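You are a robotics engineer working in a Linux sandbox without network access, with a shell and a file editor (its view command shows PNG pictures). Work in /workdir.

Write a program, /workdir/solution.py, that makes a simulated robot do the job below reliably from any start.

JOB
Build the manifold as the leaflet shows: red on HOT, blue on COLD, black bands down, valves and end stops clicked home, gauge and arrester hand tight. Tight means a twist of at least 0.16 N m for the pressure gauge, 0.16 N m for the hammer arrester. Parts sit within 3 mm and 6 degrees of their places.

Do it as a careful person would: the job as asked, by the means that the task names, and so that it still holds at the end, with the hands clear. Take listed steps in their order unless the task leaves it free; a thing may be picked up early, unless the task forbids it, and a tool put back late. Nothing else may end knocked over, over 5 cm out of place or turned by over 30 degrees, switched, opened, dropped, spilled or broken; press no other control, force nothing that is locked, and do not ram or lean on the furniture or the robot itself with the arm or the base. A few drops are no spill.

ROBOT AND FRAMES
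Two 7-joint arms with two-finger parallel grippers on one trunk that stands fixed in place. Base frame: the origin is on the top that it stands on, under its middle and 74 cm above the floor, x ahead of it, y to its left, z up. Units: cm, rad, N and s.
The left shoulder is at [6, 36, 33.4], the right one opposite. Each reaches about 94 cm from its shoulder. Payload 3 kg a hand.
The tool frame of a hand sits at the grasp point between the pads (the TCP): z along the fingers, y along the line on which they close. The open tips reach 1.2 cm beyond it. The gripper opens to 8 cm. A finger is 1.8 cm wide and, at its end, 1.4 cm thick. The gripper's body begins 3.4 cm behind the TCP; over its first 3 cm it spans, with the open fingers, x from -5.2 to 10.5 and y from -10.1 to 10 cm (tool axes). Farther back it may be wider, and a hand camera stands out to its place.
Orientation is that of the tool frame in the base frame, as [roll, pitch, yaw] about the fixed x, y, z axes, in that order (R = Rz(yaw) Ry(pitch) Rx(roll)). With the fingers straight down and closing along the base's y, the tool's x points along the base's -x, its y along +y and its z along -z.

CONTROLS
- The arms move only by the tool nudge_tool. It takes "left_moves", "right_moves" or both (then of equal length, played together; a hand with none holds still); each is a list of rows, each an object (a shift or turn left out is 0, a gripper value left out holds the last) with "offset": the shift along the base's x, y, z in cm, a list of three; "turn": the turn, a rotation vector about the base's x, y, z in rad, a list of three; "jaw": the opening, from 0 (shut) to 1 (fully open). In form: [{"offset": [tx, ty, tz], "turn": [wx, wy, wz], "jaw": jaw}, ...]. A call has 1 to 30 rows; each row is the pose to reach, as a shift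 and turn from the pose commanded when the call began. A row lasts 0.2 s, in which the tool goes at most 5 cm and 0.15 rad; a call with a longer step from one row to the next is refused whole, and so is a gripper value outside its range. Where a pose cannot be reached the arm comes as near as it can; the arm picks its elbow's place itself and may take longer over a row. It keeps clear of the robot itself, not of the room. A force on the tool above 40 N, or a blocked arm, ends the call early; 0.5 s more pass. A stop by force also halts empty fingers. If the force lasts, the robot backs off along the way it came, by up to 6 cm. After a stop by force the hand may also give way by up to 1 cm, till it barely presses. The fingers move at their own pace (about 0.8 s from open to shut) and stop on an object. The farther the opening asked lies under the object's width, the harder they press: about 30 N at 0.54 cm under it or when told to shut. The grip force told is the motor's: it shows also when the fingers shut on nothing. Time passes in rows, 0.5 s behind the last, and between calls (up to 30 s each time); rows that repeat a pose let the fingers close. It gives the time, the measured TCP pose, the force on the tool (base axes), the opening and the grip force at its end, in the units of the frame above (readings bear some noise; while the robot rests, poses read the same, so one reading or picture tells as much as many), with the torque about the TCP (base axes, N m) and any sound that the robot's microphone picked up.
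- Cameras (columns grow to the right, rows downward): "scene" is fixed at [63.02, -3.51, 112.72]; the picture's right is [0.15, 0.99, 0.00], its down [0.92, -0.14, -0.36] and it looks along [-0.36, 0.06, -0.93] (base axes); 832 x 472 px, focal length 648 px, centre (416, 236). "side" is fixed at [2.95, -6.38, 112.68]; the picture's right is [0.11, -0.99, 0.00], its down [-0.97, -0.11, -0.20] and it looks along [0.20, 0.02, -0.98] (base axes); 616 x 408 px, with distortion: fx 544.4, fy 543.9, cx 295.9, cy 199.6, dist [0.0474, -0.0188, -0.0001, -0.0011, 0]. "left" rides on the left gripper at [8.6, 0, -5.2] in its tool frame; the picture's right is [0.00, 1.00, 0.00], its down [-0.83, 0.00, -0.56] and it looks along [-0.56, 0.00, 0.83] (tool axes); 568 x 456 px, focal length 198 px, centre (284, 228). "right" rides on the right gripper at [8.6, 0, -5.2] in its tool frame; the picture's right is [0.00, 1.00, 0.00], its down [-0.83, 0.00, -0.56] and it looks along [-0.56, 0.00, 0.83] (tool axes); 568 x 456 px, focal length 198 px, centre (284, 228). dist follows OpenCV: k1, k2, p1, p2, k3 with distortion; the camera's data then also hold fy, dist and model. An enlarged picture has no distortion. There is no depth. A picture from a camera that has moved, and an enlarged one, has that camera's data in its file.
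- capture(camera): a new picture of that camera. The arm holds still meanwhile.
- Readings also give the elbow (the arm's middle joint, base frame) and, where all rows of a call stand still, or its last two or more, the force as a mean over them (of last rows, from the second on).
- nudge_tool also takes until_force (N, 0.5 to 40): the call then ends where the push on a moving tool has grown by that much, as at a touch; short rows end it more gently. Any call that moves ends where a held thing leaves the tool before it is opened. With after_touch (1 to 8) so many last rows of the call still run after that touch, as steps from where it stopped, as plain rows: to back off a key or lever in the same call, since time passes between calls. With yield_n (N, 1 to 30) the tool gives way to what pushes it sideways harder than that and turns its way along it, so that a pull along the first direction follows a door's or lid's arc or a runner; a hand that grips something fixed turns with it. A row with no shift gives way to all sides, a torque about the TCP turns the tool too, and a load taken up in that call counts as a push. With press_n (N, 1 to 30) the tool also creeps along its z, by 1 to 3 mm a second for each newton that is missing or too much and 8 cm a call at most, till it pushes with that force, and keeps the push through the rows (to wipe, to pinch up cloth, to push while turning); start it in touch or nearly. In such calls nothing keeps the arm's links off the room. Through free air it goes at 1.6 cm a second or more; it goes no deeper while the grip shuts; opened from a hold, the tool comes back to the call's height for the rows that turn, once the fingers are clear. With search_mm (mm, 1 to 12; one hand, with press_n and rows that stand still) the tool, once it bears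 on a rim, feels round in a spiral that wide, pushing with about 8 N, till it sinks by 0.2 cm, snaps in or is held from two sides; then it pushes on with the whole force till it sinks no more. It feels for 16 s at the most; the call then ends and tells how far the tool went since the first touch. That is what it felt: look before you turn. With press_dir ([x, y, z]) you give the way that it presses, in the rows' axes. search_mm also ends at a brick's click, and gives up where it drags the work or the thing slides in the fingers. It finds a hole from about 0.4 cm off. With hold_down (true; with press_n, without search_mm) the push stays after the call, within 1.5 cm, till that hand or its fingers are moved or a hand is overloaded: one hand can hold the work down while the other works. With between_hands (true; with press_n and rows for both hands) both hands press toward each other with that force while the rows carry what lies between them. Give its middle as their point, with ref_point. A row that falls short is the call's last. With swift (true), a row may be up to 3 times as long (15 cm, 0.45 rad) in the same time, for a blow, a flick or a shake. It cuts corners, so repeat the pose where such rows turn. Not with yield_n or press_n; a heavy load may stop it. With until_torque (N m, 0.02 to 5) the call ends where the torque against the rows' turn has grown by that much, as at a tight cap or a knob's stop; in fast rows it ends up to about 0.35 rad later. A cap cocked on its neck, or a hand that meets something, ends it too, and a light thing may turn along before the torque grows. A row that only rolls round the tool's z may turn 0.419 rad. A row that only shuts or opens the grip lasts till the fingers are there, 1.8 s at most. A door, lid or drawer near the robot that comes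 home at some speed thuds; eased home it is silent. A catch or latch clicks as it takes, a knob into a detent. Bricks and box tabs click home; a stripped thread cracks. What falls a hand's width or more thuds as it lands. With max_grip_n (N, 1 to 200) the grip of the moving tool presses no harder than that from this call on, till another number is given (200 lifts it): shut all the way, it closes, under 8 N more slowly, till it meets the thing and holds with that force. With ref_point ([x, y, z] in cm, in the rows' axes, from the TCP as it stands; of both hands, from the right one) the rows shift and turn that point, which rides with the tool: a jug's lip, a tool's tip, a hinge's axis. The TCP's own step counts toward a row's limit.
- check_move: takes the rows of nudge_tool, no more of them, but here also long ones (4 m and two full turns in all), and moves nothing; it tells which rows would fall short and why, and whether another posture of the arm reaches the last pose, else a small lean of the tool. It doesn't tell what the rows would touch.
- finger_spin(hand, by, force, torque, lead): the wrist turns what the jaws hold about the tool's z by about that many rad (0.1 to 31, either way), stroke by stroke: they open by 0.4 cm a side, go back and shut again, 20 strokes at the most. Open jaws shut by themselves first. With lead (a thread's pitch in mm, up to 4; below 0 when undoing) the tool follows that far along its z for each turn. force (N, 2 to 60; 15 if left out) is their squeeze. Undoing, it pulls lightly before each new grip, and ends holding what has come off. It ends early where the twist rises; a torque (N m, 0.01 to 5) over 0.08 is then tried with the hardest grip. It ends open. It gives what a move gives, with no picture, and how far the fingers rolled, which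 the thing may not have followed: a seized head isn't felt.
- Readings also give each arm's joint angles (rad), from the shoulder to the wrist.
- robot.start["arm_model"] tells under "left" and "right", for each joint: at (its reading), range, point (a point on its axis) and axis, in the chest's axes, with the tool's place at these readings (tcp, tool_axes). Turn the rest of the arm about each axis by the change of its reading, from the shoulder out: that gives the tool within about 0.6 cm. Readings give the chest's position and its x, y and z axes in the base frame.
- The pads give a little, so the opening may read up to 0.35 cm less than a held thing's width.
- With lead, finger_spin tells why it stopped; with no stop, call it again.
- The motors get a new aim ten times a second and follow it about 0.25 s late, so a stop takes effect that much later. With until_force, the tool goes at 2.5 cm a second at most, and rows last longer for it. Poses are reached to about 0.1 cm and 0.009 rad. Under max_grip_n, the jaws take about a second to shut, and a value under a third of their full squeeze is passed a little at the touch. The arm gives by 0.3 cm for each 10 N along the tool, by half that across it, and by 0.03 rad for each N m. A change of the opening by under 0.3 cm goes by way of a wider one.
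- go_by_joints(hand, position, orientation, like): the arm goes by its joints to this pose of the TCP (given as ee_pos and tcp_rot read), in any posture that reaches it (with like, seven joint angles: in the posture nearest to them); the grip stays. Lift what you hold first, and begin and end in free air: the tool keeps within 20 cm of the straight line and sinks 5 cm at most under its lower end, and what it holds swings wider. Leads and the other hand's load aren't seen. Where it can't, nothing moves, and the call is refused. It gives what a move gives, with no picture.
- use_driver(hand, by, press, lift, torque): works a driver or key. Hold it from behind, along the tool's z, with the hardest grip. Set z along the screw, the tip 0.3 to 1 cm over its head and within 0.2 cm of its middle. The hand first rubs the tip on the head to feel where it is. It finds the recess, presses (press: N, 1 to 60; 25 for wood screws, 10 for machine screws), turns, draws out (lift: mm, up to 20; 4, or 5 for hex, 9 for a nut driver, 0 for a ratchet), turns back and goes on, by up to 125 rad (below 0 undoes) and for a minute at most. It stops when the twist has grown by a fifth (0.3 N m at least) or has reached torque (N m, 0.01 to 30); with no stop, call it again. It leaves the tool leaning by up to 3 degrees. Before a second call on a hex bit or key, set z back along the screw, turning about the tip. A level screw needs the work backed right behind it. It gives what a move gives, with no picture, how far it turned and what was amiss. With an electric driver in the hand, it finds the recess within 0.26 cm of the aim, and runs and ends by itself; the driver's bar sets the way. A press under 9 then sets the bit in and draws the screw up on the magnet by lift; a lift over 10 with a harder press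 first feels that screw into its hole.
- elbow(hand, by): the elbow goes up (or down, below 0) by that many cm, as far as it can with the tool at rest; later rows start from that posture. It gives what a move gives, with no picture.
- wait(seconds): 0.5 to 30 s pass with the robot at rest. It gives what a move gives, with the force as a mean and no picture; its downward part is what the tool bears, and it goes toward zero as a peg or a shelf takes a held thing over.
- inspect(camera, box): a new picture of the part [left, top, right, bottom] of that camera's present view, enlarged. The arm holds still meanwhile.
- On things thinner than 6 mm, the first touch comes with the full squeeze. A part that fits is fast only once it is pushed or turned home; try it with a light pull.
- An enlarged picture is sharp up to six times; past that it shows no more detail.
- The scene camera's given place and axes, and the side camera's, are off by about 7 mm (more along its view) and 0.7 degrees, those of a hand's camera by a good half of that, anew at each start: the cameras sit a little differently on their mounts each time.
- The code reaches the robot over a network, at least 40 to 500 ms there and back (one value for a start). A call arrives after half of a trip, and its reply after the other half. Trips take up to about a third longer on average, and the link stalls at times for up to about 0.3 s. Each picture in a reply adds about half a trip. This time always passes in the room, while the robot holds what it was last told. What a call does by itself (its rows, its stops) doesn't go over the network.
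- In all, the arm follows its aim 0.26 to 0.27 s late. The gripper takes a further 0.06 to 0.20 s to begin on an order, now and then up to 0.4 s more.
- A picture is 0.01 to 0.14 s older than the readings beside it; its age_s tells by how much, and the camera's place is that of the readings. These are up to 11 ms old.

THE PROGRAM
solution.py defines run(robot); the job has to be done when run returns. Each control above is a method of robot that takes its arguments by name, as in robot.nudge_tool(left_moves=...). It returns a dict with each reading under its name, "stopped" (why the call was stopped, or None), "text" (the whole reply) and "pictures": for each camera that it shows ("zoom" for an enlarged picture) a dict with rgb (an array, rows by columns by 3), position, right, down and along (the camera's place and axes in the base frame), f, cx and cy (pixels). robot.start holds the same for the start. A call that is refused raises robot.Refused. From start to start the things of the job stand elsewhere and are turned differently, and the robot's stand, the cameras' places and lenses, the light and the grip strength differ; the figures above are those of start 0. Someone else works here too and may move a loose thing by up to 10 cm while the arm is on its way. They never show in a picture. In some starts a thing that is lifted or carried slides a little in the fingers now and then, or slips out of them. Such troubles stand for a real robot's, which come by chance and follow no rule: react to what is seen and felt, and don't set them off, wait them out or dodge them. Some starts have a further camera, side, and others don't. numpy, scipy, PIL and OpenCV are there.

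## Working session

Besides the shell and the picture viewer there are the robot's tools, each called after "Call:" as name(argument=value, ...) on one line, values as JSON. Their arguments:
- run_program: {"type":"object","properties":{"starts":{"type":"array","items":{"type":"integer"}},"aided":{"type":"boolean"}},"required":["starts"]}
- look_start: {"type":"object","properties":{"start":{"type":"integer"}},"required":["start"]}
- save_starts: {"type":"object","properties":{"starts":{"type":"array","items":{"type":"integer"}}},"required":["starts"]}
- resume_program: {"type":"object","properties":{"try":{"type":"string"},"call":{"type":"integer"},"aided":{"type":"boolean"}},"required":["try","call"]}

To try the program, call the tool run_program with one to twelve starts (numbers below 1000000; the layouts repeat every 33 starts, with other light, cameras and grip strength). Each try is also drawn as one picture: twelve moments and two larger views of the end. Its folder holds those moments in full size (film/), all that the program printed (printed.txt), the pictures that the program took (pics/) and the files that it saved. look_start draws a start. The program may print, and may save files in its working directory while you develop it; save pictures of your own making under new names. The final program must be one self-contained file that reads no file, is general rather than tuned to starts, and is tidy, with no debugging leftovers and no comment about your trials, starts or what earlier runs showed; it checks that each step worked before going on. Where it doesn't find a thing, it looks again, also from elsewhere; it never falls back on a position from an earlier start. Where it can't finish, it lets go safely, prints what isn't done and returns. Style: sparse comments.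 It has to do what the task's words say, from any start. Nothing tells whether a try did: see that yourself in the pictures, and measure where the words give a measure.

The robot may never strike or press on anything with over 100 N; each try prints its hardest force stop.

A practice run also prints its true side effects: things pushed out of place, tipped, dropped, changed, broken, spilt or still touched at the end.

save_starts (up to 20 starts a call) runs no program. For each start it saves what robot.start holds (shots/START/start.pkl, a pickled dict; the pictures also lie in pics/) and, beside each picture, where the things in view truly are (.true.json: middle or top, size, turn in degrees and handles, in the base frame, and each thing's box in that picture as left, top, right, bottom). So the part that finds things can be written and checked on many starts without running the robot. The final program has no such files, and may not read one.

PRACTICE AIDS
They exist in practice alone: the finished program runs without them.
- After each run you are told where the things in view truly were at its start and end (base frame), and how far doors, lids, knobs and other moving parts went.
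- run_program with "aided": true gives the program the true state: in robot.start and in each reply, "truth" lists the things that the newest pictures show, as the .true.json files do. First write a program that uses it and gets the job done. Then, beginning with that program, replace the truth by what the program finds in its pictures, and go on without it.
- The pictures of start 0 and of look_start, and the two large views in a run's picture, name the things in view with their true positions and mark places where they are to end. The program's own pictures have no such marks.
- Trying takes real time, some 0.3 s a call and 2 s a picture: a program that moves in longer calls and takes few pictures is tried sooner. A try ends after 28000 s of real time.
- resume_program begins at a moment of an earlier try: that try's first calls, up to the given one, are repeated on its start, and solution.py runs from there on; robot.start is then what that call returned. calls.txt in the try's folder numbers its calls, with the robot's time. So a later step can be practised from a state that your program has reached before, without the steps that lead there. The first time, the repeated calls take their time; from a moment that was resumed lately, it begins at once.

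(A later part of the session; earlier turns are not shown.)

View /workdir/runs/036_start2/film.png

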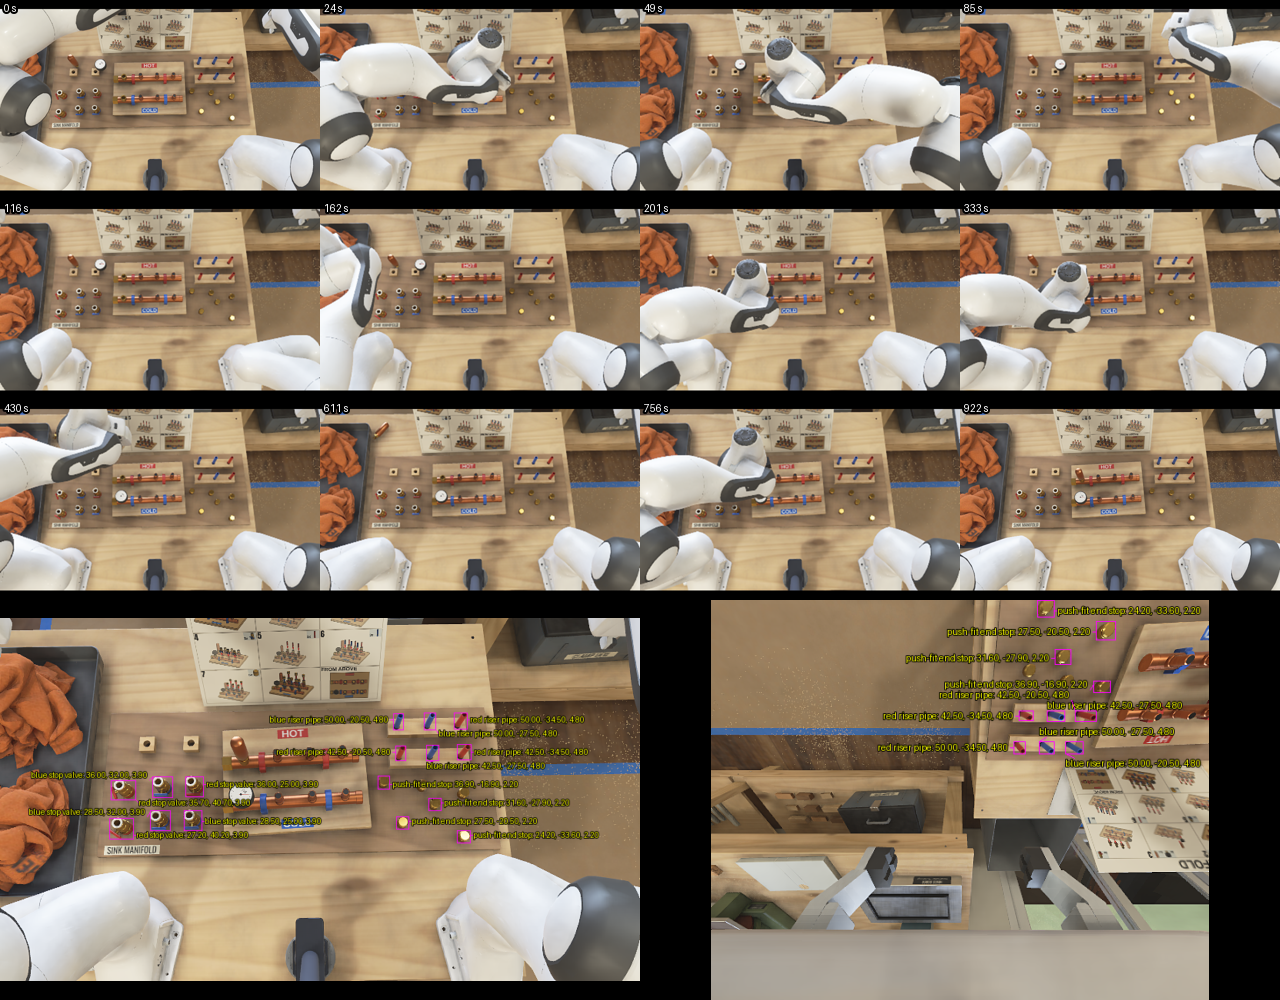

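```bash
cd /workdir; ls; wc -l src/*.py; cat mk.sh; cat src/g_job.py
```

```text
alltrue.py
dev
mk.sh
pics
runs
sh.py
shots
solution.py
src
src_033
src_037
src_041
src_042
src_045
src_047
start0
tools_sheet.py
v
   67 src/a_head.py
  128 src/b_view.py
  415 src/c_parts.py
  138 src/d_board.py
  287 src/e_arm.py
  202 src/f_plan.py
  607 src/g_job.py
 1844 total
#!/bin/sh
cd /workdir; cat src/[a-y]_*.py dev/hook.py "$@" > solution.py; python3 -c "import solution" 
# ---------------------------------------------------------------- the job

# The height of each part's foot when it is home, and how deep it has then gone in.
HOME = {GAUGE: (7.1, 1.1), ARRESTER: (7.1, 1.1), VALVE: (7.68, 2.2), RISER: (11.85, 1.83), STOP: (17.85, 1.8)}
PUSH = {VALVE: 32, RISER: 8, STOP: 22}
TWIST, HOVER = 0.24, SLIDE + 0.8
ZONES = [(-22, -18), (-8, -30), (10, -26), (17, -3), (13, 32), (-6, 33)]


@dataclass(eq=False)
class Seat:
    """A place in the manifold, and the part that sits there."""
    name: str
    goal: Part
    below: "Seat" = None
    part: Part = None
    fast: bool = False
    surveys: int = 0

    def takes(self, part):
        return part.shape is self.goal.shape and part.colour == self.goal.colour

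    def aim(self):
        """The goal, moved over the mouth of the part below as that really stands."""
        if not (self.below and self.below.part):
            return self.goal
        return self.goal.shifted((self.below.part.top - self.goal.p) * [1, 1, 0])

    def gap(self, part):
        """How far the part's foot is over its home."""
        return part.p[2] - self.goal.p[2]

    def error(self):
        """How far the part is off its place sideways or turned; 1 is as much as is safe."""
        if self.goal.shape in THREADED:
            return 0.0
        offset = self.part.top - self.goal.top if self.below else self.part.middle - self.goal.middle
        return max(np.hypot(*offset[:2]) / 0.3, np.linalg.norm(rotvec(self.part.R @ self.goal.R.T)) / np.radians(4.5))


def leaflet_steps(board):
    """The seats in the leaflet's order. The valves' handles point away from the HOT side."""
    def seat(shape, x, y, colour=None, below=None):
        goal = Part(shape, board.at([x, y, HOME[shape][0]]), turn(UP * (board.yaw + np.pi)), colour)
        number = "" if shape in THREADED else f" {round(2 - y / 7)}"
        return Seat(f"{shape.name}{number} on {'HOT' if x == HOT else 'COLD'}", goal, below)

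    outlets = [(x, y, colour) for x, colour in ((HOT, RED), (COLD, BLUE)) for y in STUBS[2::-1, 1]]
    valves = [seat(VALVE, *outlet) for outlet in outlets]
    risers = [seat(RISER, *outlet, valve) for outlet, valve in zip(outlets, valves)]
    stops = [seat(STOP, x, y, None, riser) for (x, y, _), riser in zip(outlets, risers)]
    return [[seat(GAUGE, COLD, PORT_Y), seat(ARRESTER, HOT, PORT_Y)], valves[:3], valves[3:], risers[:3], risers[3:], stops]


class Job:
    def __init__(self, robot):
        self.robot, self.arms = robot, [Arm(robot, "left"), Arm(robot, "right")]
        self.arm, self.board, self.ground = self.arms[0], None, None
        self.fixed, self.barred = [box([-20, -76, 0], [100, 76, 25])], None
        self.steps, self.loose, self.eyes, self.tried = [], [], [], []
        self.doubt, self.taken = None, None

    @property
    def seats(self):
        return [seat for step in self.steps for seat in step]

    def things(self, without=()):
        return [part for part in self.loose + [seat.part for seat in self.seats if seat.part] if part not in without]

    def bench(self, without=(), extra=()):
        return Bench(TRUNK + self.fixed + all_hulls(self.things(without) + list(extra)))

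    def seat_bench(self, seat):
        return self.bench([other.part for other in self.seats if np.linalg.norm((other.goal.p - seat.goal.p)[:2]) < 1])

    def occluders(self, part):
        near = [other for other in self.things([part]) + self.board.fittings() if np.linalg.norm((other.middle - part.middle)[:2]) < 20]
        return all_hulls([other for other in near if other.shape not in (STUB, RISER) or other.top[2] > part.middle[2] + 1], 0.1)

    # -------- getting about

    def park(self, arm):
        away = np.linalg.norm(arm.p - arm.rest) > 3
        if away:
            self.go(arm.rest, tool(0.0), arm=arm)
        if arm.contortion > (0.4 if away else 1.0):
            arm.unwind()

    def use(self, arm):
        self.arm = arm
        self.park(self.arms[arm is self.arms[0]])
        if arm.contortion > 1.0:
            self.park(arm)

    def way(self, arm, p, R, back=0):
        """Legs to a point that far behind the pose, from where the arm can go on to it and get up and away again; else None."""
        clear = p - STANDOFF * R[:, 2]
        for berth, legs in arm.routes(p + back, R, self.bench()):
            onward = [(p, R), (clear, R), (arm.outside(np.r_[clear[:2], max(clear[2], 27)], R, berth, clear), R)]
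            if arm.can_follow(legs + onward * bool(np.any(back))):
                return legs
        return None

    def go(self, p, R, opening=None, arm=None):
        arm = arm or self.arm
        legs = self.way(arm, p, R) or next((legs for _, legs in arm.routes(p, R, self.bench())), None)
        if legs is None:
            raise Setback(f"the {arm.name} arm finds no free way")
        arm.follow(legs, opening)

    def let_go(self, opening=None):
        arm = self.arm
        arm.held = None
        arm.jaws(opening or arm.width + SPARE)
        arm.move(arm.p - STANDOFF * arm.R[:, 2], pace=2.0)

    # -------- looking

    def look_at(self, target, half, count):
        """Views from several sides, by the hand in use unless the place is on the other one's side or it finds no way."""
        arms, views = sorted(self.arms, key=lambda arm: -arm.side * target[1] - 24 * (arm is self.arm)), []
        for arm in arms * 2:
            self.use(arm)
            for p, R in viewpoints(arm, target, self.bench(), self.eyes, count + 2):
                if legs := self.way(arm, p, R):
                    arm.follow(legs, 8.0)
                    views.append(arm.look(target, half))
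                if len(views) == count:
                    self.eyes = self.eyes[-16:]
                    return views
        raise Setback("the place cannot be seen")

    def find_jig(self):
        """Finds the board, calibrates both cameras on it, and returns the views taken."""
        for arm in self.arms:
            self.park(arm)
        for arm, x in product(self.arms, (36, 48)):
            self.use(arm)
            self.go(np.array([x, 0.0, 32]), tool(-0.3 * arm.side), 8.0)
            views = [arm.look()]
            arm.camera.wood = np.median(chroma(views[0].rgb[60:260, 140:420]).reshape(-1, 2), 0)
            board = find_board(views[0])
            if board:
                self.fixed = [box([-20, -76, 0], [100, 76, 12]), board.at(box([22, -60, 0], [60, 60, 25]))]
                views += self.stub_views(arm, board) + self.stub_views(self.arms[arm is self.arms[0]], board)
                if calibrate(views[1:], board):
                    views[0].settle()
                    self.board, self.steps = board, leaflet_steps(board)
                    return views
        raise Stuck("the board was not found")

    def stub_views(self, arm, board):
        self.use(arm)
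        views = []
        for roll, aside, z, lean in ((0.8, 6, 22, 0), (2.1, -6, 21, 0), (-0.3, 0, 16, 0), (-0.8, 0, 20, 0.5), (-2.1, 6, 22, 0)):
            yaw = bearing(board.p - arm.shoulder) + arm.side * (roll - np.pi / 4)
            self.go(board.p + (1.5 + 8 * lean) * heading(yaw) + aside * heading(yaw + np.pi / 2) + UP * z, tool(yaw, lean), 8.0)
            views.append(arm.look())
        return views

    def survey(self, views=()):
        """Looks over the whole table for the leaflet and the loose parts."""
        board, views = self.board, list(views)
        for zone in sorted((board.at([*zone, 3]) for zone in ZONES), key=lambda zone: -self.arm.side * zone[1]):
            views += self.look_at(zone, 19, 2)
        if not self.ground:
            furniture = find_leaflet(views, board) + [board.at(hull) for hull in TRAY]
            woodwork = [board.at(hull) for hull in (MAT, *WOODWORK)]
            self.fixed = furniture + woodwork + all_hulls(board.fittings())
            self.ground, self.barred = Bench(woodwork), Bench(furniture + TRUNK)
        self.search(views, board.p, 60)

    def search(self, views, centre, radius):
        """Finds anew the loose parts within that far of the centre."""
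        self.loose = [part for part in self.loose if np.linalg.norm((part.middle - centre)[:2]) > radius]
        search = Search(views, self.board.hulls() + all_hulls(self.things(), 0.2), self.ground)
        table = self.board.at(TABLE + np.sign(TABLE) * [8, 3, 0])
        seeds = search.seeds(np.maximum(centre - radius - 3, table.min(0)), np.minimum(centre + radius + 3, table.max(0)))
        seeds = [seed for seed in seeds if np.linalg.norm((seed - centre)[:2]) < radius + 3 and self.barred.height(self.barred.bare, seed) < 3.5
                 and all(np.linalg.norm((seed - arm.shoulder)[:2]) > 8.5 for arm in self.arms)]
        for part in search.parts(seeds, {seat.goal.shape for seat in self.seats if not seat.part}):
            if part.gaps(self.ground)[0] < 1.0 and all(np.linalg.norm(part.middle - other.middle) > 1.5 for other in self.things()):
                self.loose.append(grounded(part))

    def missing(self):
        empty = [seat for seat in self.seats if not seat.part]
        return [seat for seat in empty if sum(seat.takes(part) for part in self.loose) < sum(seat.takes(other.goal) for other in empty)]

    def look_again(self, seat):
        """Backs away from the place where something went wrong and finds out how things stand there."""
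        place, self.doubt = self.doubt, None
        self.let_go(min(self.arm.width + 2.5, 8))
        if np.linalg.norm((place - seat.goal.p)[:2]) < 4:
            self.inspect([seat])
        if not seat.part:
            place = np.r_[place[:2], 2]
            self.search(self.look_at(place, 15, 3), place, 14)
            if self.missing():
                self.survey()

    def confirm(self, part, views):
        """The part's pose from close by."""
        others = self.occluders(part)
        give = (0.5, 0.5, 0.03, 0.015, 0.015, 0.015) if part.standing else (0.5, 0.5, 0.2, 0.1, 0.1, 0.2)
        fit = refine(part, views, others, self.ground, give, reach=0.5)
        if fit.match < 0.45 or np.linalg.norm(fit.middle - part.middle) > 0.6:
            raise Setback(f"the {part.shape.name} is not where it was", part.middle)
        if part in self.loose:
            flipped = part.shape in (RISER, STOP) and np.diff(likeness([fit, fit.reversed()], views, others)[1]) > 0.35
            seen = fit.reversed() if flipped else dress(fit, views, 0.35)
            if seen.colour != fit.colour or np.linalg.norm(rotvec(seen.R @ fit.R.T)) > 0.25:
                self.loose[self.loose.index(part)] = seen
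                raise Setback(f"the {part.shape.name} is not as it seemed")
        return true_handle(fit, views, others, self.ground)

    def check_hold(self):
        """Measures how the part sits in the fingers, since it may have slid down or been knocked askew."""
        arm, part = self.arm, self.arm.load
        view, others = arm.look(part.middle - UP * 0.8, part.shape.length / 2 + 1.9), self.occluders(part)
        axes = frame(arm.R @ (arm.R[2] * [1, 0, 1]), np.cross(arm.R[:, 1], UP))
        fits, scores = [], []
        for tilts in ([0], [-0.15, 0.15, -0.3, 0.3, -0.45, 0.45]):
            for tilt, slide in product(tilts, np.arange(5) * 0.6):
                guess = part.shifted(-arm.p - slide * axes[:, 2]).carried(arm.p, turn(tilt * arm.R[:, 1]))
                fit = refine(guess, [view], others, self.ground, (0.08, 0.03, 0.3, 0.005, 0.05, 0.005), axes)
                aside, _, down = (fit.middle - guess.middle) @ axes - [0, 0, slide]
                fits.append(fit)
                scores.append(fit.match - 2 * abs(aside) - 0.1 * abs(down) - 0.3 * abs(tilt))
            if max(fit.match for fit in fits) > (0.85 if part.shape is RISER else 0.55):
                break
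        agreement, contrast = likeness(fits, [view], others)
        fit = fits[np.argmax(scores + agreement + 0.3 * contrast)]
        if fit.match > 0.4:
            arm.held = true_handle(fit, [view], others, self.ground).within(arm.p, arm.R)
        return fit.match > 0.4

    def track(self, views, pairs=()):
        """Follows the board, which slides easily, by its bare stubs and by pairs of expected and seen points."""
        arm, pairs = self.arm, list(pairs)
        stubs = [seat.goal.at(STUB_TOP - seat.goal.p[2]) for seat in self.seats if seat.goal.shape is VALVE and not seat.part]
        hulls = all_hulls(self.things() + ([arm.load] if arm.held else []), 0.5)
        for view in views:
            hidden = view.cover([hull for hull in hulls if hull[:, 2].max() > STUB_TOP]).view(np.uint8)
            found = [(stub, stub_centre(view, stub, 1.2)) for stub in stubs if not sample(hidden, view.project(stub))]
            pairs += [(stub, view.onto(uv, STUB_TOP)) for stub, uv in found if uv is not None]
        if not pairs:
            return
        expected, seen = np.array(pairs).transpose(1, 0, 2) - self.board.p

        def misfit(x):
            return np.r_[np.ravel((expected @ turn(UP * x[2]).T - seen)[:, :2] + x[:2]), 0.2 * x[:2], 4 * x[2]]

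        fit = least_squares(misfit, np.r_[np.median(seen - expected, 0)[:2], 0], loss="soft_l1", f_scale=0.04)
        if views and (np.hypot(*fit.fun[:-3].reshape(-1, 2).T) < 0.15).sum() < 2 and np.abs(seen - expected).max() > 0.3:
            return
        R = turn(UP * fit.x[2])
        p = self.board.p + np.r_[fit.x[:2], 0] - R @ self.board.p
        for seat in self.seats:
            seat.goal, seat.part = seat.goal.carried(p, R), seat.part and seat.part.carried(p, R)

    def inspect(self, seats):
        """Measures what sits in these seats."""
        middle = np.mean([seat.goal.middle for seat in seats], 0)
        views = self.look_at(middle, 4 + max(np.linalg.norm(seat.goal.p - middle) for seat in seats), 3)
        self.track(views)
        fits = {}
        for seat in seats:
            aim, others = seat.aim(), self.occluders(seat.part or seat.aim())
            fit = replace(aim, match=0.0)
            for shift in (*np.outer([0, 0.7, 1.4], UP), *0.7 * heading(YAWS[::12]), *1.4 * heading(YAWS[::8])):
                if fit.match < 0.7:
                    other = refine(aim.shifted(shift), views, others, self.ground, (0.2, 0.2, 0.5, 0.05, 0.05, 0.01))
                    fit = max(fit, other, key=lambda fit: fit.match - (0.3 if seat.fast else 0.08) * np.linalg.norm(fit.p - aim.p))
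            fits[seat] = true_handle(dress(fit, views), views, others, self.ground) if fit.match > 0.4 else None
        valves = [(seat.goal.at(1.5), fit.at(1.5)) for seat, fit in fits.items() if fit and seat.fast and fit.shape is VALVE]
< truncated lines 306-331 >
... return [ranked(part, arm, plain) for part in parts for arm in self.arms]

        for grasp in merge(*both(True), key=lambda grasp: grasp.cost):
            if grasp.cost > 7:
                break
            yield grasp
        yield from merge(*both(True), *both(False), key=lambda grasp: grasp.cost)

    def choose(self, parts, seat):
        for grasp in islice(self.options(parts, self.seatings(seat), {part: self.bench([part]) for part in parts}), 80):
            self.use(grasp.arm)
            if abs(self.arm.width - grasp.opening) > 0.4:
                self.arm.jaws(grasp.opening)
            if self.way(self.arm, grasp.p, grasp.R, -STANDOFF * grasp.R[:, 2]):
                return grasp
            self.tried.append(replace(grasp, scope=0.5))
        return None

    def take_hold(self, grasp):
        """Looks, goes in along the fingers, looks once more and grips."""
        arm, part, grip = grasp.arm, grasp.part, GRIPS[grasp.part.shape]
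        hold, half = part.within(grasp.p, grasp.R), part.shape.length / 2 + 1.5
        self.tried.append(grasp)
        self.go(grasp.p - STANDOFF * grasp.R[:, 2], grasp.R, grasp.opening)
        views = [arm.look(part.middle, half)]
        p, R = self.confirm(part, views).tool_for(hold)
        arm.move(p - 0.8 * STANDOFF * R[:, 2], R, rest=1)
        if arm.move(p - 0.7 * R[:, 2], R, pace=0.5, rest=2, until_force=4) and arm.move(p, R, pace=0.2, rest=2, until_force=4):
            arm.home_in(p, R, 0.1)
        if np.linalg.norm(arm.p - p) > 0.7:
            raise Setback(f"the hand did not get to the {part.shape.name}", part.middle)
        views.append(arm.look(part.middle, half))
        hold = self.confirm(part, views).within(arm.p, arm.R)
        arm.jaws(grip.width)
        arm.jaws(0)
        if not -0.5 < arm.width - grip.width < 0.7:
            raise Setback(f"the fingers missed the {part.shape.name}", part.middle)
        arm.held = replace(hold, p=hold.p * [1, 0, 1], R=swing(hold.R[:, 2], unit(hold.R[:, 2] * [1, 0, 1])) @ hold.R)
        self.tried.remove(grasp)

    def pick(self, grasp):
        self.take_hold(grasp)
        self.loose.remove(grasp.part)
        self.taken = grasp.part
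        self.arm.move(self.arm.outside(self.arm.p + UP * 3, self.arm.R, 15), pace=1.0, rest=1)

    def set_down(self, seat):
        """Puts the held part where it can be taken better, or else back where it was."""
        arm, seatings = self.arm, self.seatings(seat)
        later = self.bench(extra=[other.goal for other in self.seats[:self.seats.index(seat)]])
        places = []
        for p, R, part in islice(resting_places(arm, self.bench(), self.board), 200):
            cost = min((grasp.cost for hand in self.arms for grasp in islice(grasps(hand, part, later, seatings[hand]), 1)), default=40)
            places.append((cost + 0.02 * len(places), p, R, part))
            if len(places) >= 6 and min(place[0] for place in places) < 4 + 0.07 * len(places):
                break
        places = [place[1:] for place in sorted(places, key=lambda place: place[0])[:10]]
        p, R, part = next((place for place in places if self.way(arm, *place[:2], UP * HOVER)), (*self.taken.tool_for(arm.held), self.taken))
        aim = arm.held.carried(p, R)
        self.go(p + UP * HOVER, R)
        self.check_hold()
        arm.lower(*aim.tool_for(arm.held), 0.6, 2.5)
        arm.unload()
        self.loose.append(part)
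        self.let_go()

    def insert(self, seat, plans=3):
        """Carries the held part to its seat and gets it caught there; tells whether that worked, or None if it is not held for that."""
        arm, shape, aim = self.arm, seat.goal.shape, seat.aim()
        grip, depth = GRIPS[shape], HOME[shape][1]
        spins = turn(np.outer([0.0] if shape is VALVE else YAWS, UP))
        R = spins @ aim.R @ arm.held.R.T
        cost = with_leeway(sweep_costs(arm, self.seat_bench(seat), aim.p - R @ arm.held.p, R, [grip.width + SPARE]), shape)

        def pose(spin, rise=0.0):
            return replace(seat.aim(), R=spin @ seat.goal.R).shifted(UP * rise).tool_for(arm.held)

        def fit_to_insert():
            return abs(upright_lean(arm.held.R[:, 2])) < 1.12 and pad_contact(grip, arm.held.p, arm.held.R[:, 2]) > FIRM

        choices = [spins[k] for k in np.argsort(cost)[:24:3] if np.isfinite(cost[k]) and fit_to_insert()]
        spin = next((spin for spin in choices if self.way(arm, *pose(spin), UP * (depth + HOVER))), None)
        if spin is None:
            return None
        self.go(*pose(spin, depth + HOVER))
        for rim in (depth - 0.25, depth - 0.7):
            if not seat.below:
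                self.track([arm.look()])
            if not (self.check_hold() and fit_to_insert()):
                break
            if np.linalg.norm(rotvec(pose(spin)[1] @ arm.R.T)) > 0.15 and plans > 1:
                return self.insert(seat, plans - 1)
            arm.heard = ""
            if not arm.lower(*pose(spin, rim), depth + 0.4 - rim, 0.45):
                arm.press(3)
                if seat.gap(arm.load) > rim:
                    arm.press(9, rest=10, search_mm=3.5)
            if seat.gap(arm.load) < depth - 0.25 and self.catch(seat):
                return True
            arm.move(arm.p + UP * (depth + 0.4 - seat.gap(arm.load)), pace=0.3)
            arm.move(*pose(spin, depth + HOVER), pace=1.0, rest=2)
        return False

    def catch(self, seat):
        return self.start_thread() if seat.goal.shape in THREADED else self.press_home(seat)

    def press_home(self, seat):
        """Pushes in short steps, giving way to the side so that nothing jams or ends up crooked."""
        arm, shape = self.arm, seat.goal.shape
        for _ in range(30):
            push = arm.force - arm.zero
            if seat.fast or "snap" in arm.heard or push[2] > PUSH[shape] or seat.gap(arm.load) < -1.0:
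                break
            arm.move(arm.p + np.clip(0.015 * push, -0.1, 0.1) * [1, 1, 0] - UP * 0.2, rest=2)
        bottomed = push[2] > PUSH[shape] and -0.9 < seat.gap(arm.load) < 0.5
        arm.unload()
        return seat.fast or "snap" in arm.heard or bottomed and (shape is not VALVE or arm.is_caught(0.68))

    def start_thread(self):
        """Turns the part under a light push till its thread takes."""
        arm, roll = self.arm, turn(-0.35 * UP)
        for _ in range(3):
            arm.press(3)
            arm.press(3, arm.load.p + roll @ (arm.p - arm.load.p), roll @ arm.R, rest=2)
            if arm.is_caught():
                return True
        return False

    def screw_home(self, seat):
        """Spins a started part tight; one that is held askew is only let go, to be taken anew."""
        arm, hold = self.arm, self.arm.held
        seat.part, opening = arm.load, arm.width + SPARE
        arm.unload()
        if np.abs(hold.R[0, 2]) < 0.04 and abs(hold.at(GRIPS[hold.shape].height)[0]) < 0.15:
            arm.held, centre, middle = None, arm.p, arm.R
            for _ in range(9):
                arm.read(self.robot.finger_spin(hand=arm.name, by=2 * np.pi, lead=1.4, torque=0.08))
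                if "no room" in arm.stopped:
                    arm.move(R=middle)
                elif "nothing" in arm.stopped:
                    break
                elif arm.stopped and self.tighten():
                    self.track([], [(seat.goal.p, arm.p)] * bool(np.linalg.norm((arm.p - seat.goal.p)[:2]) > 0.4))
                    seat.part, seat.fast = seat.goal, True
                    break
                arm.move(arm.p + np.clip(centre - arm.p, -0.2, 0.2) * [1, 1, 0])
        self.let_go(opening)

    def tighten(self):
        """Twists on in small steps; tells whether the part then holds against a steady twist."""
        arm, twists = self.arm, [0.0, 0.0]
        arm.move(R=turn(UP * max(-1.8 - arm.posture(arm.p, arm.R)[1], 0)) @ arm.R)
        arm.jaws(0)
        while len(twists) < 30 and min(twists[-2:]) < TWIST:
            arm.move(R=turn(-UP * np.interp(twists[-1], [0.17, TWIST], [0.025, 0.006])) @ arm.R, rest=2)
            twists.append(abs(arm.moment[2]))
        arm.jaws(arm.width + SPARE)
        return min(twists[-2:]) >= TWIST

    def grip_in_seat(self, seat):
        """Takes hold of a part that is in its seat but not yet right, sets it straight and gets it caught, or else lifts it out."""
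        arm, part, bench = self.arm, seat.part, self.seat_bench(seat)
        aim = (seat.goal if seat.fast else seat.aim()).shifted(UP * seat.gap(part))
        if part.shape is VALVE:
            off = rotvec(part.R @ aim.R.T)[2]
            aim.R = turn(UP * (off - np.clip(off, -1.1, 1.1))) @ aim.R
            grip, R = FLATS, tool(bearing(aim.R[:, 0]) + YAWS[::12])
        else:
            part.R = frame(part.R[:, 2], aim.R[:, 0])
            grip, R = GRIPS[part.shape], tool(*every(YAWS[::2], 0.0 if part.shape in THREADED else LEANS[5:12:2]))
        p, now = np.tile(part.at(grip.height), (len(R), 1)), R if part.shape in THREADED else part.R @ aim.R.T @ R
        cost = sum(sweep_costs(arm, bench, p, axes, [grip.width + SPARE]) for axes in (R, now)) + 3 * np.abs(R[:, 2, 0])
        for k in np.argsort(cost)[:20]:
            if np.isfinite(cost[k]) and self.way(arm, p[k], now[k], -STANDOFF * now[k, :, 2]):
                break
        else:
            self.use(self.arms[arm is self.arms[0]])
            raise Setback(f"the {arm.name} hand cannot get at the {seat.name}")
        self.take_hold(Grasp(cost[k], arm, part, p[k], now[k], grip.width + SPARE))
        arm.held.R = frame(arm.held.R[:, 2], aim.R[:, 0] @ R[k])
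        arm.zero, arm.heard = np.zeros(3), ""
        if arm.move(*aim.tool_for(arm.held), pace=0.1, rest=2, until_force=25):
            arm.home_in(*aim.tool_for(arm.held))
        if part.shape in THREADED and arm.is_caught() or self.catch(seat):
            return True
        seat.part, seat.fast = None, False
        arm.move(arm.p + UP * (HOME[part.shape][1] + 1), pace=0.3)
        return False

    # -------- the leaflet

    def persist(self, action, seat):
        """Repeats the action as long as it asks for another go or meets with a setback, which is cleared up first."""
        for arm in self.arms:
            arm.bumps.clear()
        for _ in range(14):
            try:
                if self.arm.held:
                    self.set_down(seat)
                if self.doubt is not None:
                    self.look_again(seat)
                if not action(seat):
                    return
            except Setback as setback:
                print(f"{seat.name}: {setback}")
                self.doubt = setback.place
        raise Stuck(f"too much went wrong with the {seat.name}")

    def fit(self, seat):
        if seat.below and not seat.below.fast:
            self.persist(self.fit, seat.below)
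            self.inspect([seat.below])
        elif seat.part:
            self.make_fast(seat, self.grip_in_seat(seat))
        elif grasp := self.choose([part for part in self.loose if seat.takes(part)], seat):
            self.pick(grasp)
            self.make_fast(seat, self.insert(seat))
        elif seat.surveys < 3:
            seat.surveys += 1
            self.tried.clear()
            self.inspect([seat])
            self.survey()
        else:
            raise Stuck(f"no {seat.goal.shape.name} is in sight and in reach")
        return not seat.fast

    def make_fast(self, seat, caught):
        """Finishes with a part that is caught in its seat; any other is put down for a new try."""
        if not caught:
            self.set_down(seat)
            if caught is not None:
                self.inspect([seat.below] if seat.below else [other for other in self.seats if other.part or other is seat])
        elif seat.goal.shape in THREADED:
            self.screw_home(seat)
            if not seat.fast:
                self.inspect([seat])
        else:
            pushed_twice, seat.part = seat.part is not None, seat.aim()
            self.let_go()
            seat.fast = "snap" in self.arm.heard or pushed_twice or seat.goal.shape is RISER

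    def bring_out(self, seat):
        """Moves into the open, while there is still room, an end stop that the finished columns would shut in."""
        columns = [other.goal for step in self.steps[:-1] for other in step]
        seatings, stops = self.seatings(seat), [part for part in self.loose if seat.takes(part)]
        for part in stops:
            later = self.bench([other for other in self.loose if other is part or other not in stops], columns)
            cost = min((grasp.cost for grasp in islice(self.options([part], seatings, {part: later}), 1)), default=99)
            grasp = self.choose([part], seat) if cost > 12 else None
            if grasp and grasp.cost < cost - 3:
                self.pick(grasp)
                return True
        return False

    def build(self):
        self.survey(self.find_jig())
        if self.missing():
            self.survey()
        with suppress(Stuck):
            self.persist(self.bring_out, self.steps[-1][0])
        for step in self.steps:
            todo = step
            for limit in (0.8, 0.9, 1.0, np.inf, np.inf):
                for seat in todo:
                    self.persist(self.fit, seat)
                self.persist(lambda _: self.inspect(step), step[0])
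                todo = [seat for seat in step if not seat.fast or seat.error() > limit]
                if not todo:
                    break
            else:
                raise Stuck(f"the {todo[0].name} does not stay in its place")

    def finish(self):
        """Puts down whatever is still held and takes the hands away."""
        for _ in range(3):
            try:
                if self.arm.held:
                    self.set_down(self.steps[-1][0])
                elif self.doubt is not None:
                    self.let_go()
                for arm in self.arms:
                    self.park(arm)
                return
            except Setback as setback:
                print(setback)
                self.doubt = None
                if self.arm.held:
                    self.arm.move(self.arm.p * [1, 1, 0], pace=0.5, until_force=3)
                self.let_go()


def grounded(part):
    """The part, put on the table, the mat or the woodwork if it stands that close to one."""
    lowest = min(part.p[2], part.top[2])
    gap = min((level - lowest for level in (0, MAT_TOP, 2.8)), key=abs)
    return part.shifted(UP * gap) if part.standing and abs(gap) < 0.45 else part


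def run(robot):
    job = Job(robot)
    for stage in (job.build, job.finish):
        try:
            stage()
        except (Setback, Stuck, robot.Refused) as trouble:
            print(f"Stopped: {trouble}")
    undone = [seat.name for seat in job.seats if not seat.fast or seat.error() > 1] if job.steps else ["the whole manifold"]
    print(f"Not done: {', '.join(undone)}" if undone else "The manifold is built.")
```

```bash
cd /workdir; sed -n 250,290p src/g_job.py; cat src/e_arm.py
```

```text
        def misfit(x):
            return np.r_[np.ravel((expected @ turn(UP * x[2]).T - seen)[:, :2] + x[:2]), 0.2 * x[:2], 4 * x[2]]

        fit = least_squares(misfit, np.r_[np.median(seen - expected, 0)[:2], 0], loss="soft_l1", f_scale=0.04)
        if views and (np.hypot(*fit.fun[:-3].reshape(-1, 2).T) < 0.15).sum() < 2 and np.abs(seen - expected).max() > 0.3:
            return
        R = turn(UP * fit.x[2])
        p = self.board.p + np.r_[fit.x[:2], 0] - R @ self.board.p
        for seat in self.seats:
            seat.goal, seat.part = seat.goal.carried(p, R), seat.part and seat.part.carried(p, R)

    def inspect(self, seats):
        """Measures what sits in these seats."""
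        middle = np.mean([seat.goal.middle for seat in seats], 0)
        views = self.look_at(middle, 4 + max(np.linalg.norm(seat.goal.p - middle) for seat in seats), 3)
        self.track(views)
        fits = {}
        for seat in seats:
            aim, others = seat.aim(), self.occluders(seat.part or seat.aim())
            fit = replace(aim, match=0.0)
            for shift in (*np.outer([0, 0.7, 1.4], UP), *0.7 * heading(YAWS[::12]), *1.4 * heading(YAWS[::8])):
                if fit.match < 0.7:
                    other = refine(aim.shifted(shift), views, others, self.ground, (0.2, 0.2, 0.5, 0.05, 0.05, 0.01))
                    fit = max(fit, other, key=lambda fit: fit.match - (0.3 if seat.fast else 0.08) * np.linalg.norm(fit.p - aim.p))
            fits[seat] = true_handle(dress(fit, views), views, others, self.ground) if fit.match > 0.4 else None
        valves = [(seat.goal.at(1.5), fit.at(1.5)) for seat, fit in fits.items() if fit and seat.fast and fit.shape is VALVE]
        if len(valves) > 2:
            self.track([], valves)
        for seat, fit in fits.items():
            home = fit is not None and seat.gap(fit) < 0.35
            if seat.fast and not home and len(seats) > 1:
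                self.inspect([seat])
            else:
                seat.part, seat.fast = fit, seat.fast and home

    # -------- handling

    def seatings(self, seat):
        bench = self.seat_bench(seat)
        return {arm: seat_costs(arm, seat.goal, bench) for arm in self.arms}

# ---------------------------------------------------------------- the arms


FOOT = [2.6, 3.3, 4.3, 6, 9, 11, 14], [8.27, 10.18, 10.25, 9.88, 9.82, 8.37, 8.29]
TRUNK = [radius * heading(np.arange(16) * np.pi / 8) + [-1.5, 0, height] for radius, height in ((3, 120), (7, 12))]
STANDOFF, BERTHS, SLIDE = 8.0, (17, 22, 27), 2.2
WRIST = np.array([[r * np.cos(a), y, r * np.sin(a)] for y, r in zip(range(-12, 13, 3), [4, 5] + [5.6] * 5 + [5, 4]) for a in np.arange(12) * np.pi / 6])


class Setback(Exception):
    """Something went wrong that a new look at that place and a new try may mend."""

    def __init__(self, what, place=None):
        super().__init__(what)
        self.place = place


class Stuck(Exception):
    """The job cannot be finished."""


class Arm:
    def __init__(self, robot, name):
        self.robot, self.name, self.camera = robot, name, Camera()
        self.shoulder = np.add(robot.start["chest position"], robot.start["arm_model"][name]["point"][1])
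        self.side, self.neighbour = np.sign(self.shoulder[1]), self.shoulder * [1, -1, 1]
        self.rest = self.shoulder + [39, 14 * self.side, 11]
        self.held, self.heard, self.zero, self.bumps = None, "", np.zeros(3), []
        self.read(robot.start)

    def read(self, reply):
        self.p = np.array(reply[f"{self.name}_ee_pos"], float)
        self.R = Rot.from_euler("xyz", reply[f"{self.name}_tcp_rot"]).as_matrix()
        self.force = np.array(reply.get(f"{self.name}_mean force", reply[f"{self.name}_contact_force"]), float)
        self.moment = np.array(reply[f"{self.name}_moment"], float)
        self.width, self.stopped = reply[f"{self.name}_width"], str(reply.get("stopped") or "")
        self.joints = np.array(reply[f"{self.name}_joint angles"])
        self.heard += str(reply.get("heard", ""))

    def rows(self, poses):
        rows, last = [], np.zeros(3)
        for p, R in poses:
            short = rotvec(R @ self.R.T)
            last = min(short, short - 2 * np.pi * unit(short), key=lambda way: np.linalg.norm(way - last))
            rows.append({"offset": (p - self.p).tolist(), "turn": last.tolist()})
        return rows

    def move(self, p=None, R=None, pace=4.0, rest=0, opening=None, **options):
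        """One straight leg, reckoned from the measured pose; tells whether it ran to its end."""
        p, R = self.p if p is None else p, self.R if R is None else R
        shift, roll = p - self.p, rotvec(R @ self.R.T)
        count = int(max(np.linalg.norm(shift) / pace, np.linalg.norm(roll) / 0.14)) + 1
        if count + rest > 30:
            return (self.move(self.p + shift / 2, turn(roll / 2) @ self.R, pace, 0, opening, **options)
                    and self.move(p, R, pace, rest, opening, **options))
        shares = np.minimum(np.arange(1, count + rest + 1) / count, 1)
        rows = self.rows((self.p + share * shift, turn(share * roll) @ self.R) for share in shares)
        if opening is not None:
            rows = [dict(row, jaw=float(np.clip(opening / 8, 0, 1))) for row in rows]
        self.read(self.robot.nudge_tool(**{f"{self.name}_moves": rows}, **options))
        if self.held and (self.width < GRIPS[self.held.shape].width - 0.6 or "left the tool" in self.stopped):
            lost, self.held = self.load, None
            raise Setback(f"the {lost.shape.name} slipped out of the fingers", lost.middle)
        return not self.stopped

    def home_in(self, p, R, tolerance=0.04):
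        for _ in range(6):
            there = np.linalg.norm(self.p - p) < tolerance and np.linalg.norm(rotvec(R @ self.R.T)) < tolerance / 5
            if there or np.linalg.norm(self.force) > 6:
                break
            self.move(p, R, pace=1.0, rest=2)

    def lower(self, p, R, above, below):
        """Goes down with care, squares up that far above the pose and goes on to below it; tells whether it met nothing."""
        self.zero = self.force
        if self.move(p + UP * above, R, pace=0.5, until_force=3):
            self.home_in(p + UP * above, R)
            self.zero = self.force
            self.move(p - UP * below, R, pace=0.15, rest=2, until_force=3)
        return not self.stopped

    def press(self, force, p=None, R=None, rest=4, **options):
        self.move(p, R, rest=rest, press_n=force, press_dir=[0, 0, -1], **options)

    def unload(self):
        for _ in range(8):
            push = self.force - self.zero
            if np.linalg.norm(push) < 1.2:
                break
            self.move(self.p + np.clip(push * [0.015, 0.015, 0.025], -0.4, 0.4), rest=2)

    def is_caught(self, travel=0.34):
        """Whether the held part withstands a light pull within that much travel."""
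        self.unload()
        rise = 0.0
        while rise < travel - 0.01 and (self.zero - self.force)[2] < 5:
            self.move(self.p + UP * 0.17, rest=2)
            rise += 0.17
        pull = (self.zero - self.force)[2]
        self.move(self.p - UP * rise, rest=2)
        return pull >= 5

    def jaws(self, opening):
        self.move(opening=opening, rest=2)

    @property
    def load(self):
        """The held part, in the base frame."""
        return self.held.carried(self.p, self.R)

    @property
    def contortion(self):
        return max(abs(self.joints[2]), abs(self.joints[4]) / 2)

    def unwind(self):
        """Back to the elbow-up posture, with the tool where it is."""
        like = [-self.side * bearing(self.p - self.shoulder), 0, 0, 2.1, 0, 1.1, 0]
        try:
            self.read(self.robot.go_by_joints(hand=self.name, position=self.p.tolist(), orientation=Rot.from_matrix(self.R).as_euler("xyz").tolist(), like=like))
        except self.robot.Refused as refusal:
            print(f"The {self.name} arm keeps its posture: {refusal}")

    def can_follow(self, poses):
        return f"{self.name} hand would fall short" not in self.robot.check_move(**{f"{self.name}_moves": self.rows(poses)})

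    def look(self, point=None, half=None):
        """A picture from the hand; with a point, enlarged to that far around it."""
        eye, axes = self.camera.place(self.p, self.R)
        if point is None:
            picture = self.robot.capture(camera=self.name)["pictures"][self.name]
        else:
            whole = self.robot.start["pictures"][self.name]
            size, local = np.array(whole["rgb"].shape[1::-1]), (point - eye) @ axes
            span = size / size[1] * np.clip(1.15 * half * whole["f"] / local[2], size[1] / 12, size[1] / 2 - 1)
            centre = np.clip(size / 2 + whole["f"] * local[:2] / local[2], span, size - span)
            corners = np.r_[centre - span, centre + span].astype(int).tolist()
            picture = self.robot.inspect(camera=self.name, box=corners)["pictures"]["zoom"]
        return View(self.camera, self.p, self.R, self.width, picture)

    def wrist(self, p, R):
        """Where the wrist joint lies, and the way from it to the hand's axis."""
        along = R[..., 2]
        out = unit((p - 20.7 * along - self.shoulder) * [1, 1, 0])
        out = unit(out - (out * along).sum(-1, keepdims=True) * along)
        return p - 20.7 * along - 8.8 * out, out

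    def posture(self, p, R):
        """The wrist's distance from the shoulder, the hand's roll from the middle of its range, and the arm's bearing."""
        centre, out = self.wrist(p, R)
        roll = np.arctan2(-(out * R[..., 1]).sum(-1), -(out * R[..., 0]).sum(-1))
        return np.linalg.norm(centre - self.shoulder, axis=-1), wrap(roll + self.side * np.pi / 4), bearing(centre - self.shoulder)

    def wrist_room(self, bench, p, R):
        centre, out = self.wrist(p, R)
        return bench.room(WRIST, centre, frame(R[:, :, 2], out), wide=True)

    def margin(self, points, p, R):
        """For each tool pose, how far points that ride with the tool stay from the zones kept free round the arms' feet."""
        offset = p - np.where(p[:, 1:2] * self.side > 0, self.shoulder, self.neighbour) * [1, 0.983, 0]
        margins, near = np.full(len(p), 9.0), np.linalg.norm(offset[:, :2], axis=1) < 28
        x, y, z = np.moveaxis(ride(points, offset[near], R[near]), -1, 0)
        margins[near] = (np.hypot(x, y) - np.interp(z, *FOOT)).min(1)
        return margins

    def strain(self, p, R):
        """Zero in an easy posture, infinite out of reach."""
        distance, roll, towards = self.posture(p, R)
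        centre, out = self.wrist(p, R)
        dip = (np.arccos(np.minimum((distance ** 2 + 475) / (78.6 * distance), 1)) + 0.21
               - np.arcsin((centre[..., 2] - self.shoulder[2]) / distance))
        bend = np.cos(dip) * (heading(towards) * out).sum(-1) - np.sin(dip) * out[..., 2]
        nearest = np.minimum(distance, np.linalg.norm(centre - STANDOFF * R[..., 2] - self.shoulder, axis=-1) + 0.5)
        apart = np.minimum(*(np.linalg.norm((p - back * R[..., 2] - self.neighbour)[..., :2], axis=-1) for back in (20.7, 20.7 + STANDOFF)))
        limits = [(np.abs(roll), 2.1, 2.7), (-nearest, -25.5, -22), (distance, 62, 71), (-self.side * p[..., 1], 0, 24), (-bend, 0.1, 0.5),
                  (-apart, -29, -21.5)]
        return 0.1 * np.abs(roll) + sum(np.where(value < most, 2 * ramp(value, easy, most), np.inf) for value, easy, most in limits)

    def outside(self, p, R, radius, start=None):
        """The point, pushed away from the arm's own foot till it is that far off and the elbow does not shut on the way there."""
        steps = p + np.outer(np.arange(0, 30, 0.5), unit((p - self.shoulder) * [1, 1, 0]))
        shares = np.linspace(0.25, 1, 4)[:, None]
        passed = steps[None] if start is None else start + shares[..., None] * (steps - start)
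        easy = (self.posture(passed, R)[0] > 21.5 + 0.8 * shares).all(0)
        return steps[np.argmax(easy & (np.linalg.norm((steps - self.shoulder)[:, :2], axis=1) >= radius))]

    def routes(self, p, R, bench):
        """Legs up, across as low as is safe, and down, ever farther round the arm's own foot; the wrist rolls the way that it can."""
        ends = (self.p, self.R), (p, R)
        (_, roll0, bearing0), (_, roll1, bearing1) = (self.posture(*end) for end in ends)
        yaw, expected = bearing(self.R[:, 1]) - np.pi / 2, roll1 - roll0 + wrap(bearing1 - bearing0)
        half_turn = (expected + wrap(bearing(R[:, 1]) - bearing(self.R[:, 1]) - expected)) / 2
        halfway = tool(yaw + half_turn, np.arcsin((self.R[2, 0] + R[2, 0]) / 2))
        points = np.concatenate([hand_points(self.width), *self.held.hulls()]) if self.held else hand_points(0.0, 4.0, 8.0)

        def rooms(passed, wide=False):
            return bench.room(points, *passed, wide), self.wrist_room(bench, *passed)

        def clear_above(low, high):
            return all(room.min() > min(room[0], 0) - 0.05 for room in rooms(along([low, high])))

        def clear_across(passed):
            load = bench.room(np.concatenate(self.held.hulls()), *passed, wide=True).min() if self.held else np.inf
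            return min(np.min(rooms(passed, True)), load - SLIDE) > 1.5 and self.margin(points, *passed).min() > 0.3 and not self.bumped(*passed)

        for berth in BERTHS:
            for height in np.arange(8.0, 44.0, 2.0):
                up, over = ((self.outside(np.r_[q[:2], max(q[2], height)], Q, berth, q), Q) for q, Q in ends)
                nearest = min(np.linalg.norm((q - self.shoulder)[:2]) for q, _ in (up, over))
                middle = self.outside((up[0] + over[0]) / 2, halfway, min(nearest + 8, 30))
                legs = [up, (middle, halfway), over]
                if clear_across(along(legs)) and clear_above(ends[0], up) and clear_above(ends[1], over):
                    break
            if abs(half_turn) < 0.7 and np.linalg.norm(middle - (up[0] + over[0]) / 2) < 1:
                del legs[1]
            lands = clear_above(ends[1], over) and not self.bumped(*along([over, ends[1]]))
            if lands and (berth == BERTHS[0] or clear_above(ends[0], up)):
                yield berth, legs + [(p, R)]
            if nearest > BERTHS[-1]:
                return

    def bumped(self, p, R):
        """Whether any of these poses is like one at which the arm has met something."""
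        return any(((np.linalg.norm(p - q, axis=1) < 2) & (np.linalg.norm(R - Q, axis=(1, 2)) < 0.4)).any() for q, Q in self.bumps)

    def follow(self, legs, opening=None):
        for p, R in legs:
            last = p is legs[-1][0]
            if last or np.linalg.norm(p - self.p) > 0.6 or np.linalg.norm(rotvec(R @ self.R.T)) > 0.03:
                if not self.move(p, R, rest=2 * last, opening=opening if last else None):
                    self.bumps.append((self.p, self.R))
                    raise Setback(f"the {self.name} arm was stopped on its way: {self.stopped}", self.p)
        if np.linalg.norm(p - self.p) > 1.0 or np.linalg.norm(rotvec(R @ self.R.T)) > 0.08:
            raise Setback(f"the {self.name} arm fell short")


def along(poses):
    """Places and axes on the straight legs between the poses."""
    passed = [(a + t * (b - a), turn(t * rotvec(B @ A.T)) @ A) for (a, A), (b, B) in zip(poses, poses[1:]) for t in np.linspace(0, 1, 20)]
    return [np.array(column) for column in zip(*passed)]


@cache
def hand_skin():
    """Points over the gripper with its fingers shut, and the side on which each moves as they open."""
    rows = []
    for k, corners in enumerate(hand_boxes(0.0)):
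        low, high = corners.min(0), corners.max(0)
        step = 0.7 if k < 4 else 1.5 if k < 8 else 2.5
        grid = np.array(every(*(np.linspace(a, b, int((b - a) / step) + 2) for a, b in zip(low, high)))).T
        grid = grid[(np.isclose(grid, low) | np.isclose(grid, high)).any(1)]
        rows.append(np.c_[grid, np.full(len(grid), np.sign(high[1] + low[1]) * (k < 4))])
    return np.concatenate(rows)


def hand_points(*widths):
    skin = hand_skin()
    return np.concatenate([skin[skin[:, 3] == 0, :3]] + [(skin[:, :3] + np.outer(skin[:, 3], [0, w / 2, 0]))[skin[:, 3] != 0] for w in widths])


def ride(points, p, R):
    return np.float32(points) @ np.float32(R).transpose(0, 2, 1) + np.float32(p)[:, None]


class Bench:
    """How high things stand over each place of the table."""
    LOW, CELL, SIZE = np.array([-20, -76]), 0.25, (480, 608)

    def __init__(self, hulls):
        self.bare = np.zeros(self.SIZE, np.float32)
        for hull in sorted(hulls, key=lambda hull: hull[:, 2].max()):
            corners = np.rint(((hull[:, :2] - self.LOW) / self.CELL - 0.5) * 8)[:, ::-1]
            cv2.fillConvexPoly(self.bare, cv2.convexHull(corners.astype(np.int32)), float(hull[:, 2].max()), shift=3)
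        self.tight, self.wide = self.grown(0.3), self.grown(1.3)

    def grown(self, margin):
        return cv2.dilate(self.bare, np.uint8(ring(0, margin + 0.06, self.CELL) > 0))

    def height(self, image, points):
        cells = ((points[..., :2] - np.float32(self.LOW)) / self.CELL).astype(int)
        return image[cells[..., 0].clip(0, image.shape[0] - 1), cells[..., 1].clip(0, image.shape[1] - 1)]

    def room(self, points, p, R, wide=False):
        """For each tool pose, the least gap under points that ride with the tool."""
        world = ride(points, p, R)
        return (world[..., 2] - self.height(self.wide if wide else self.tight, world)).min(1)
```

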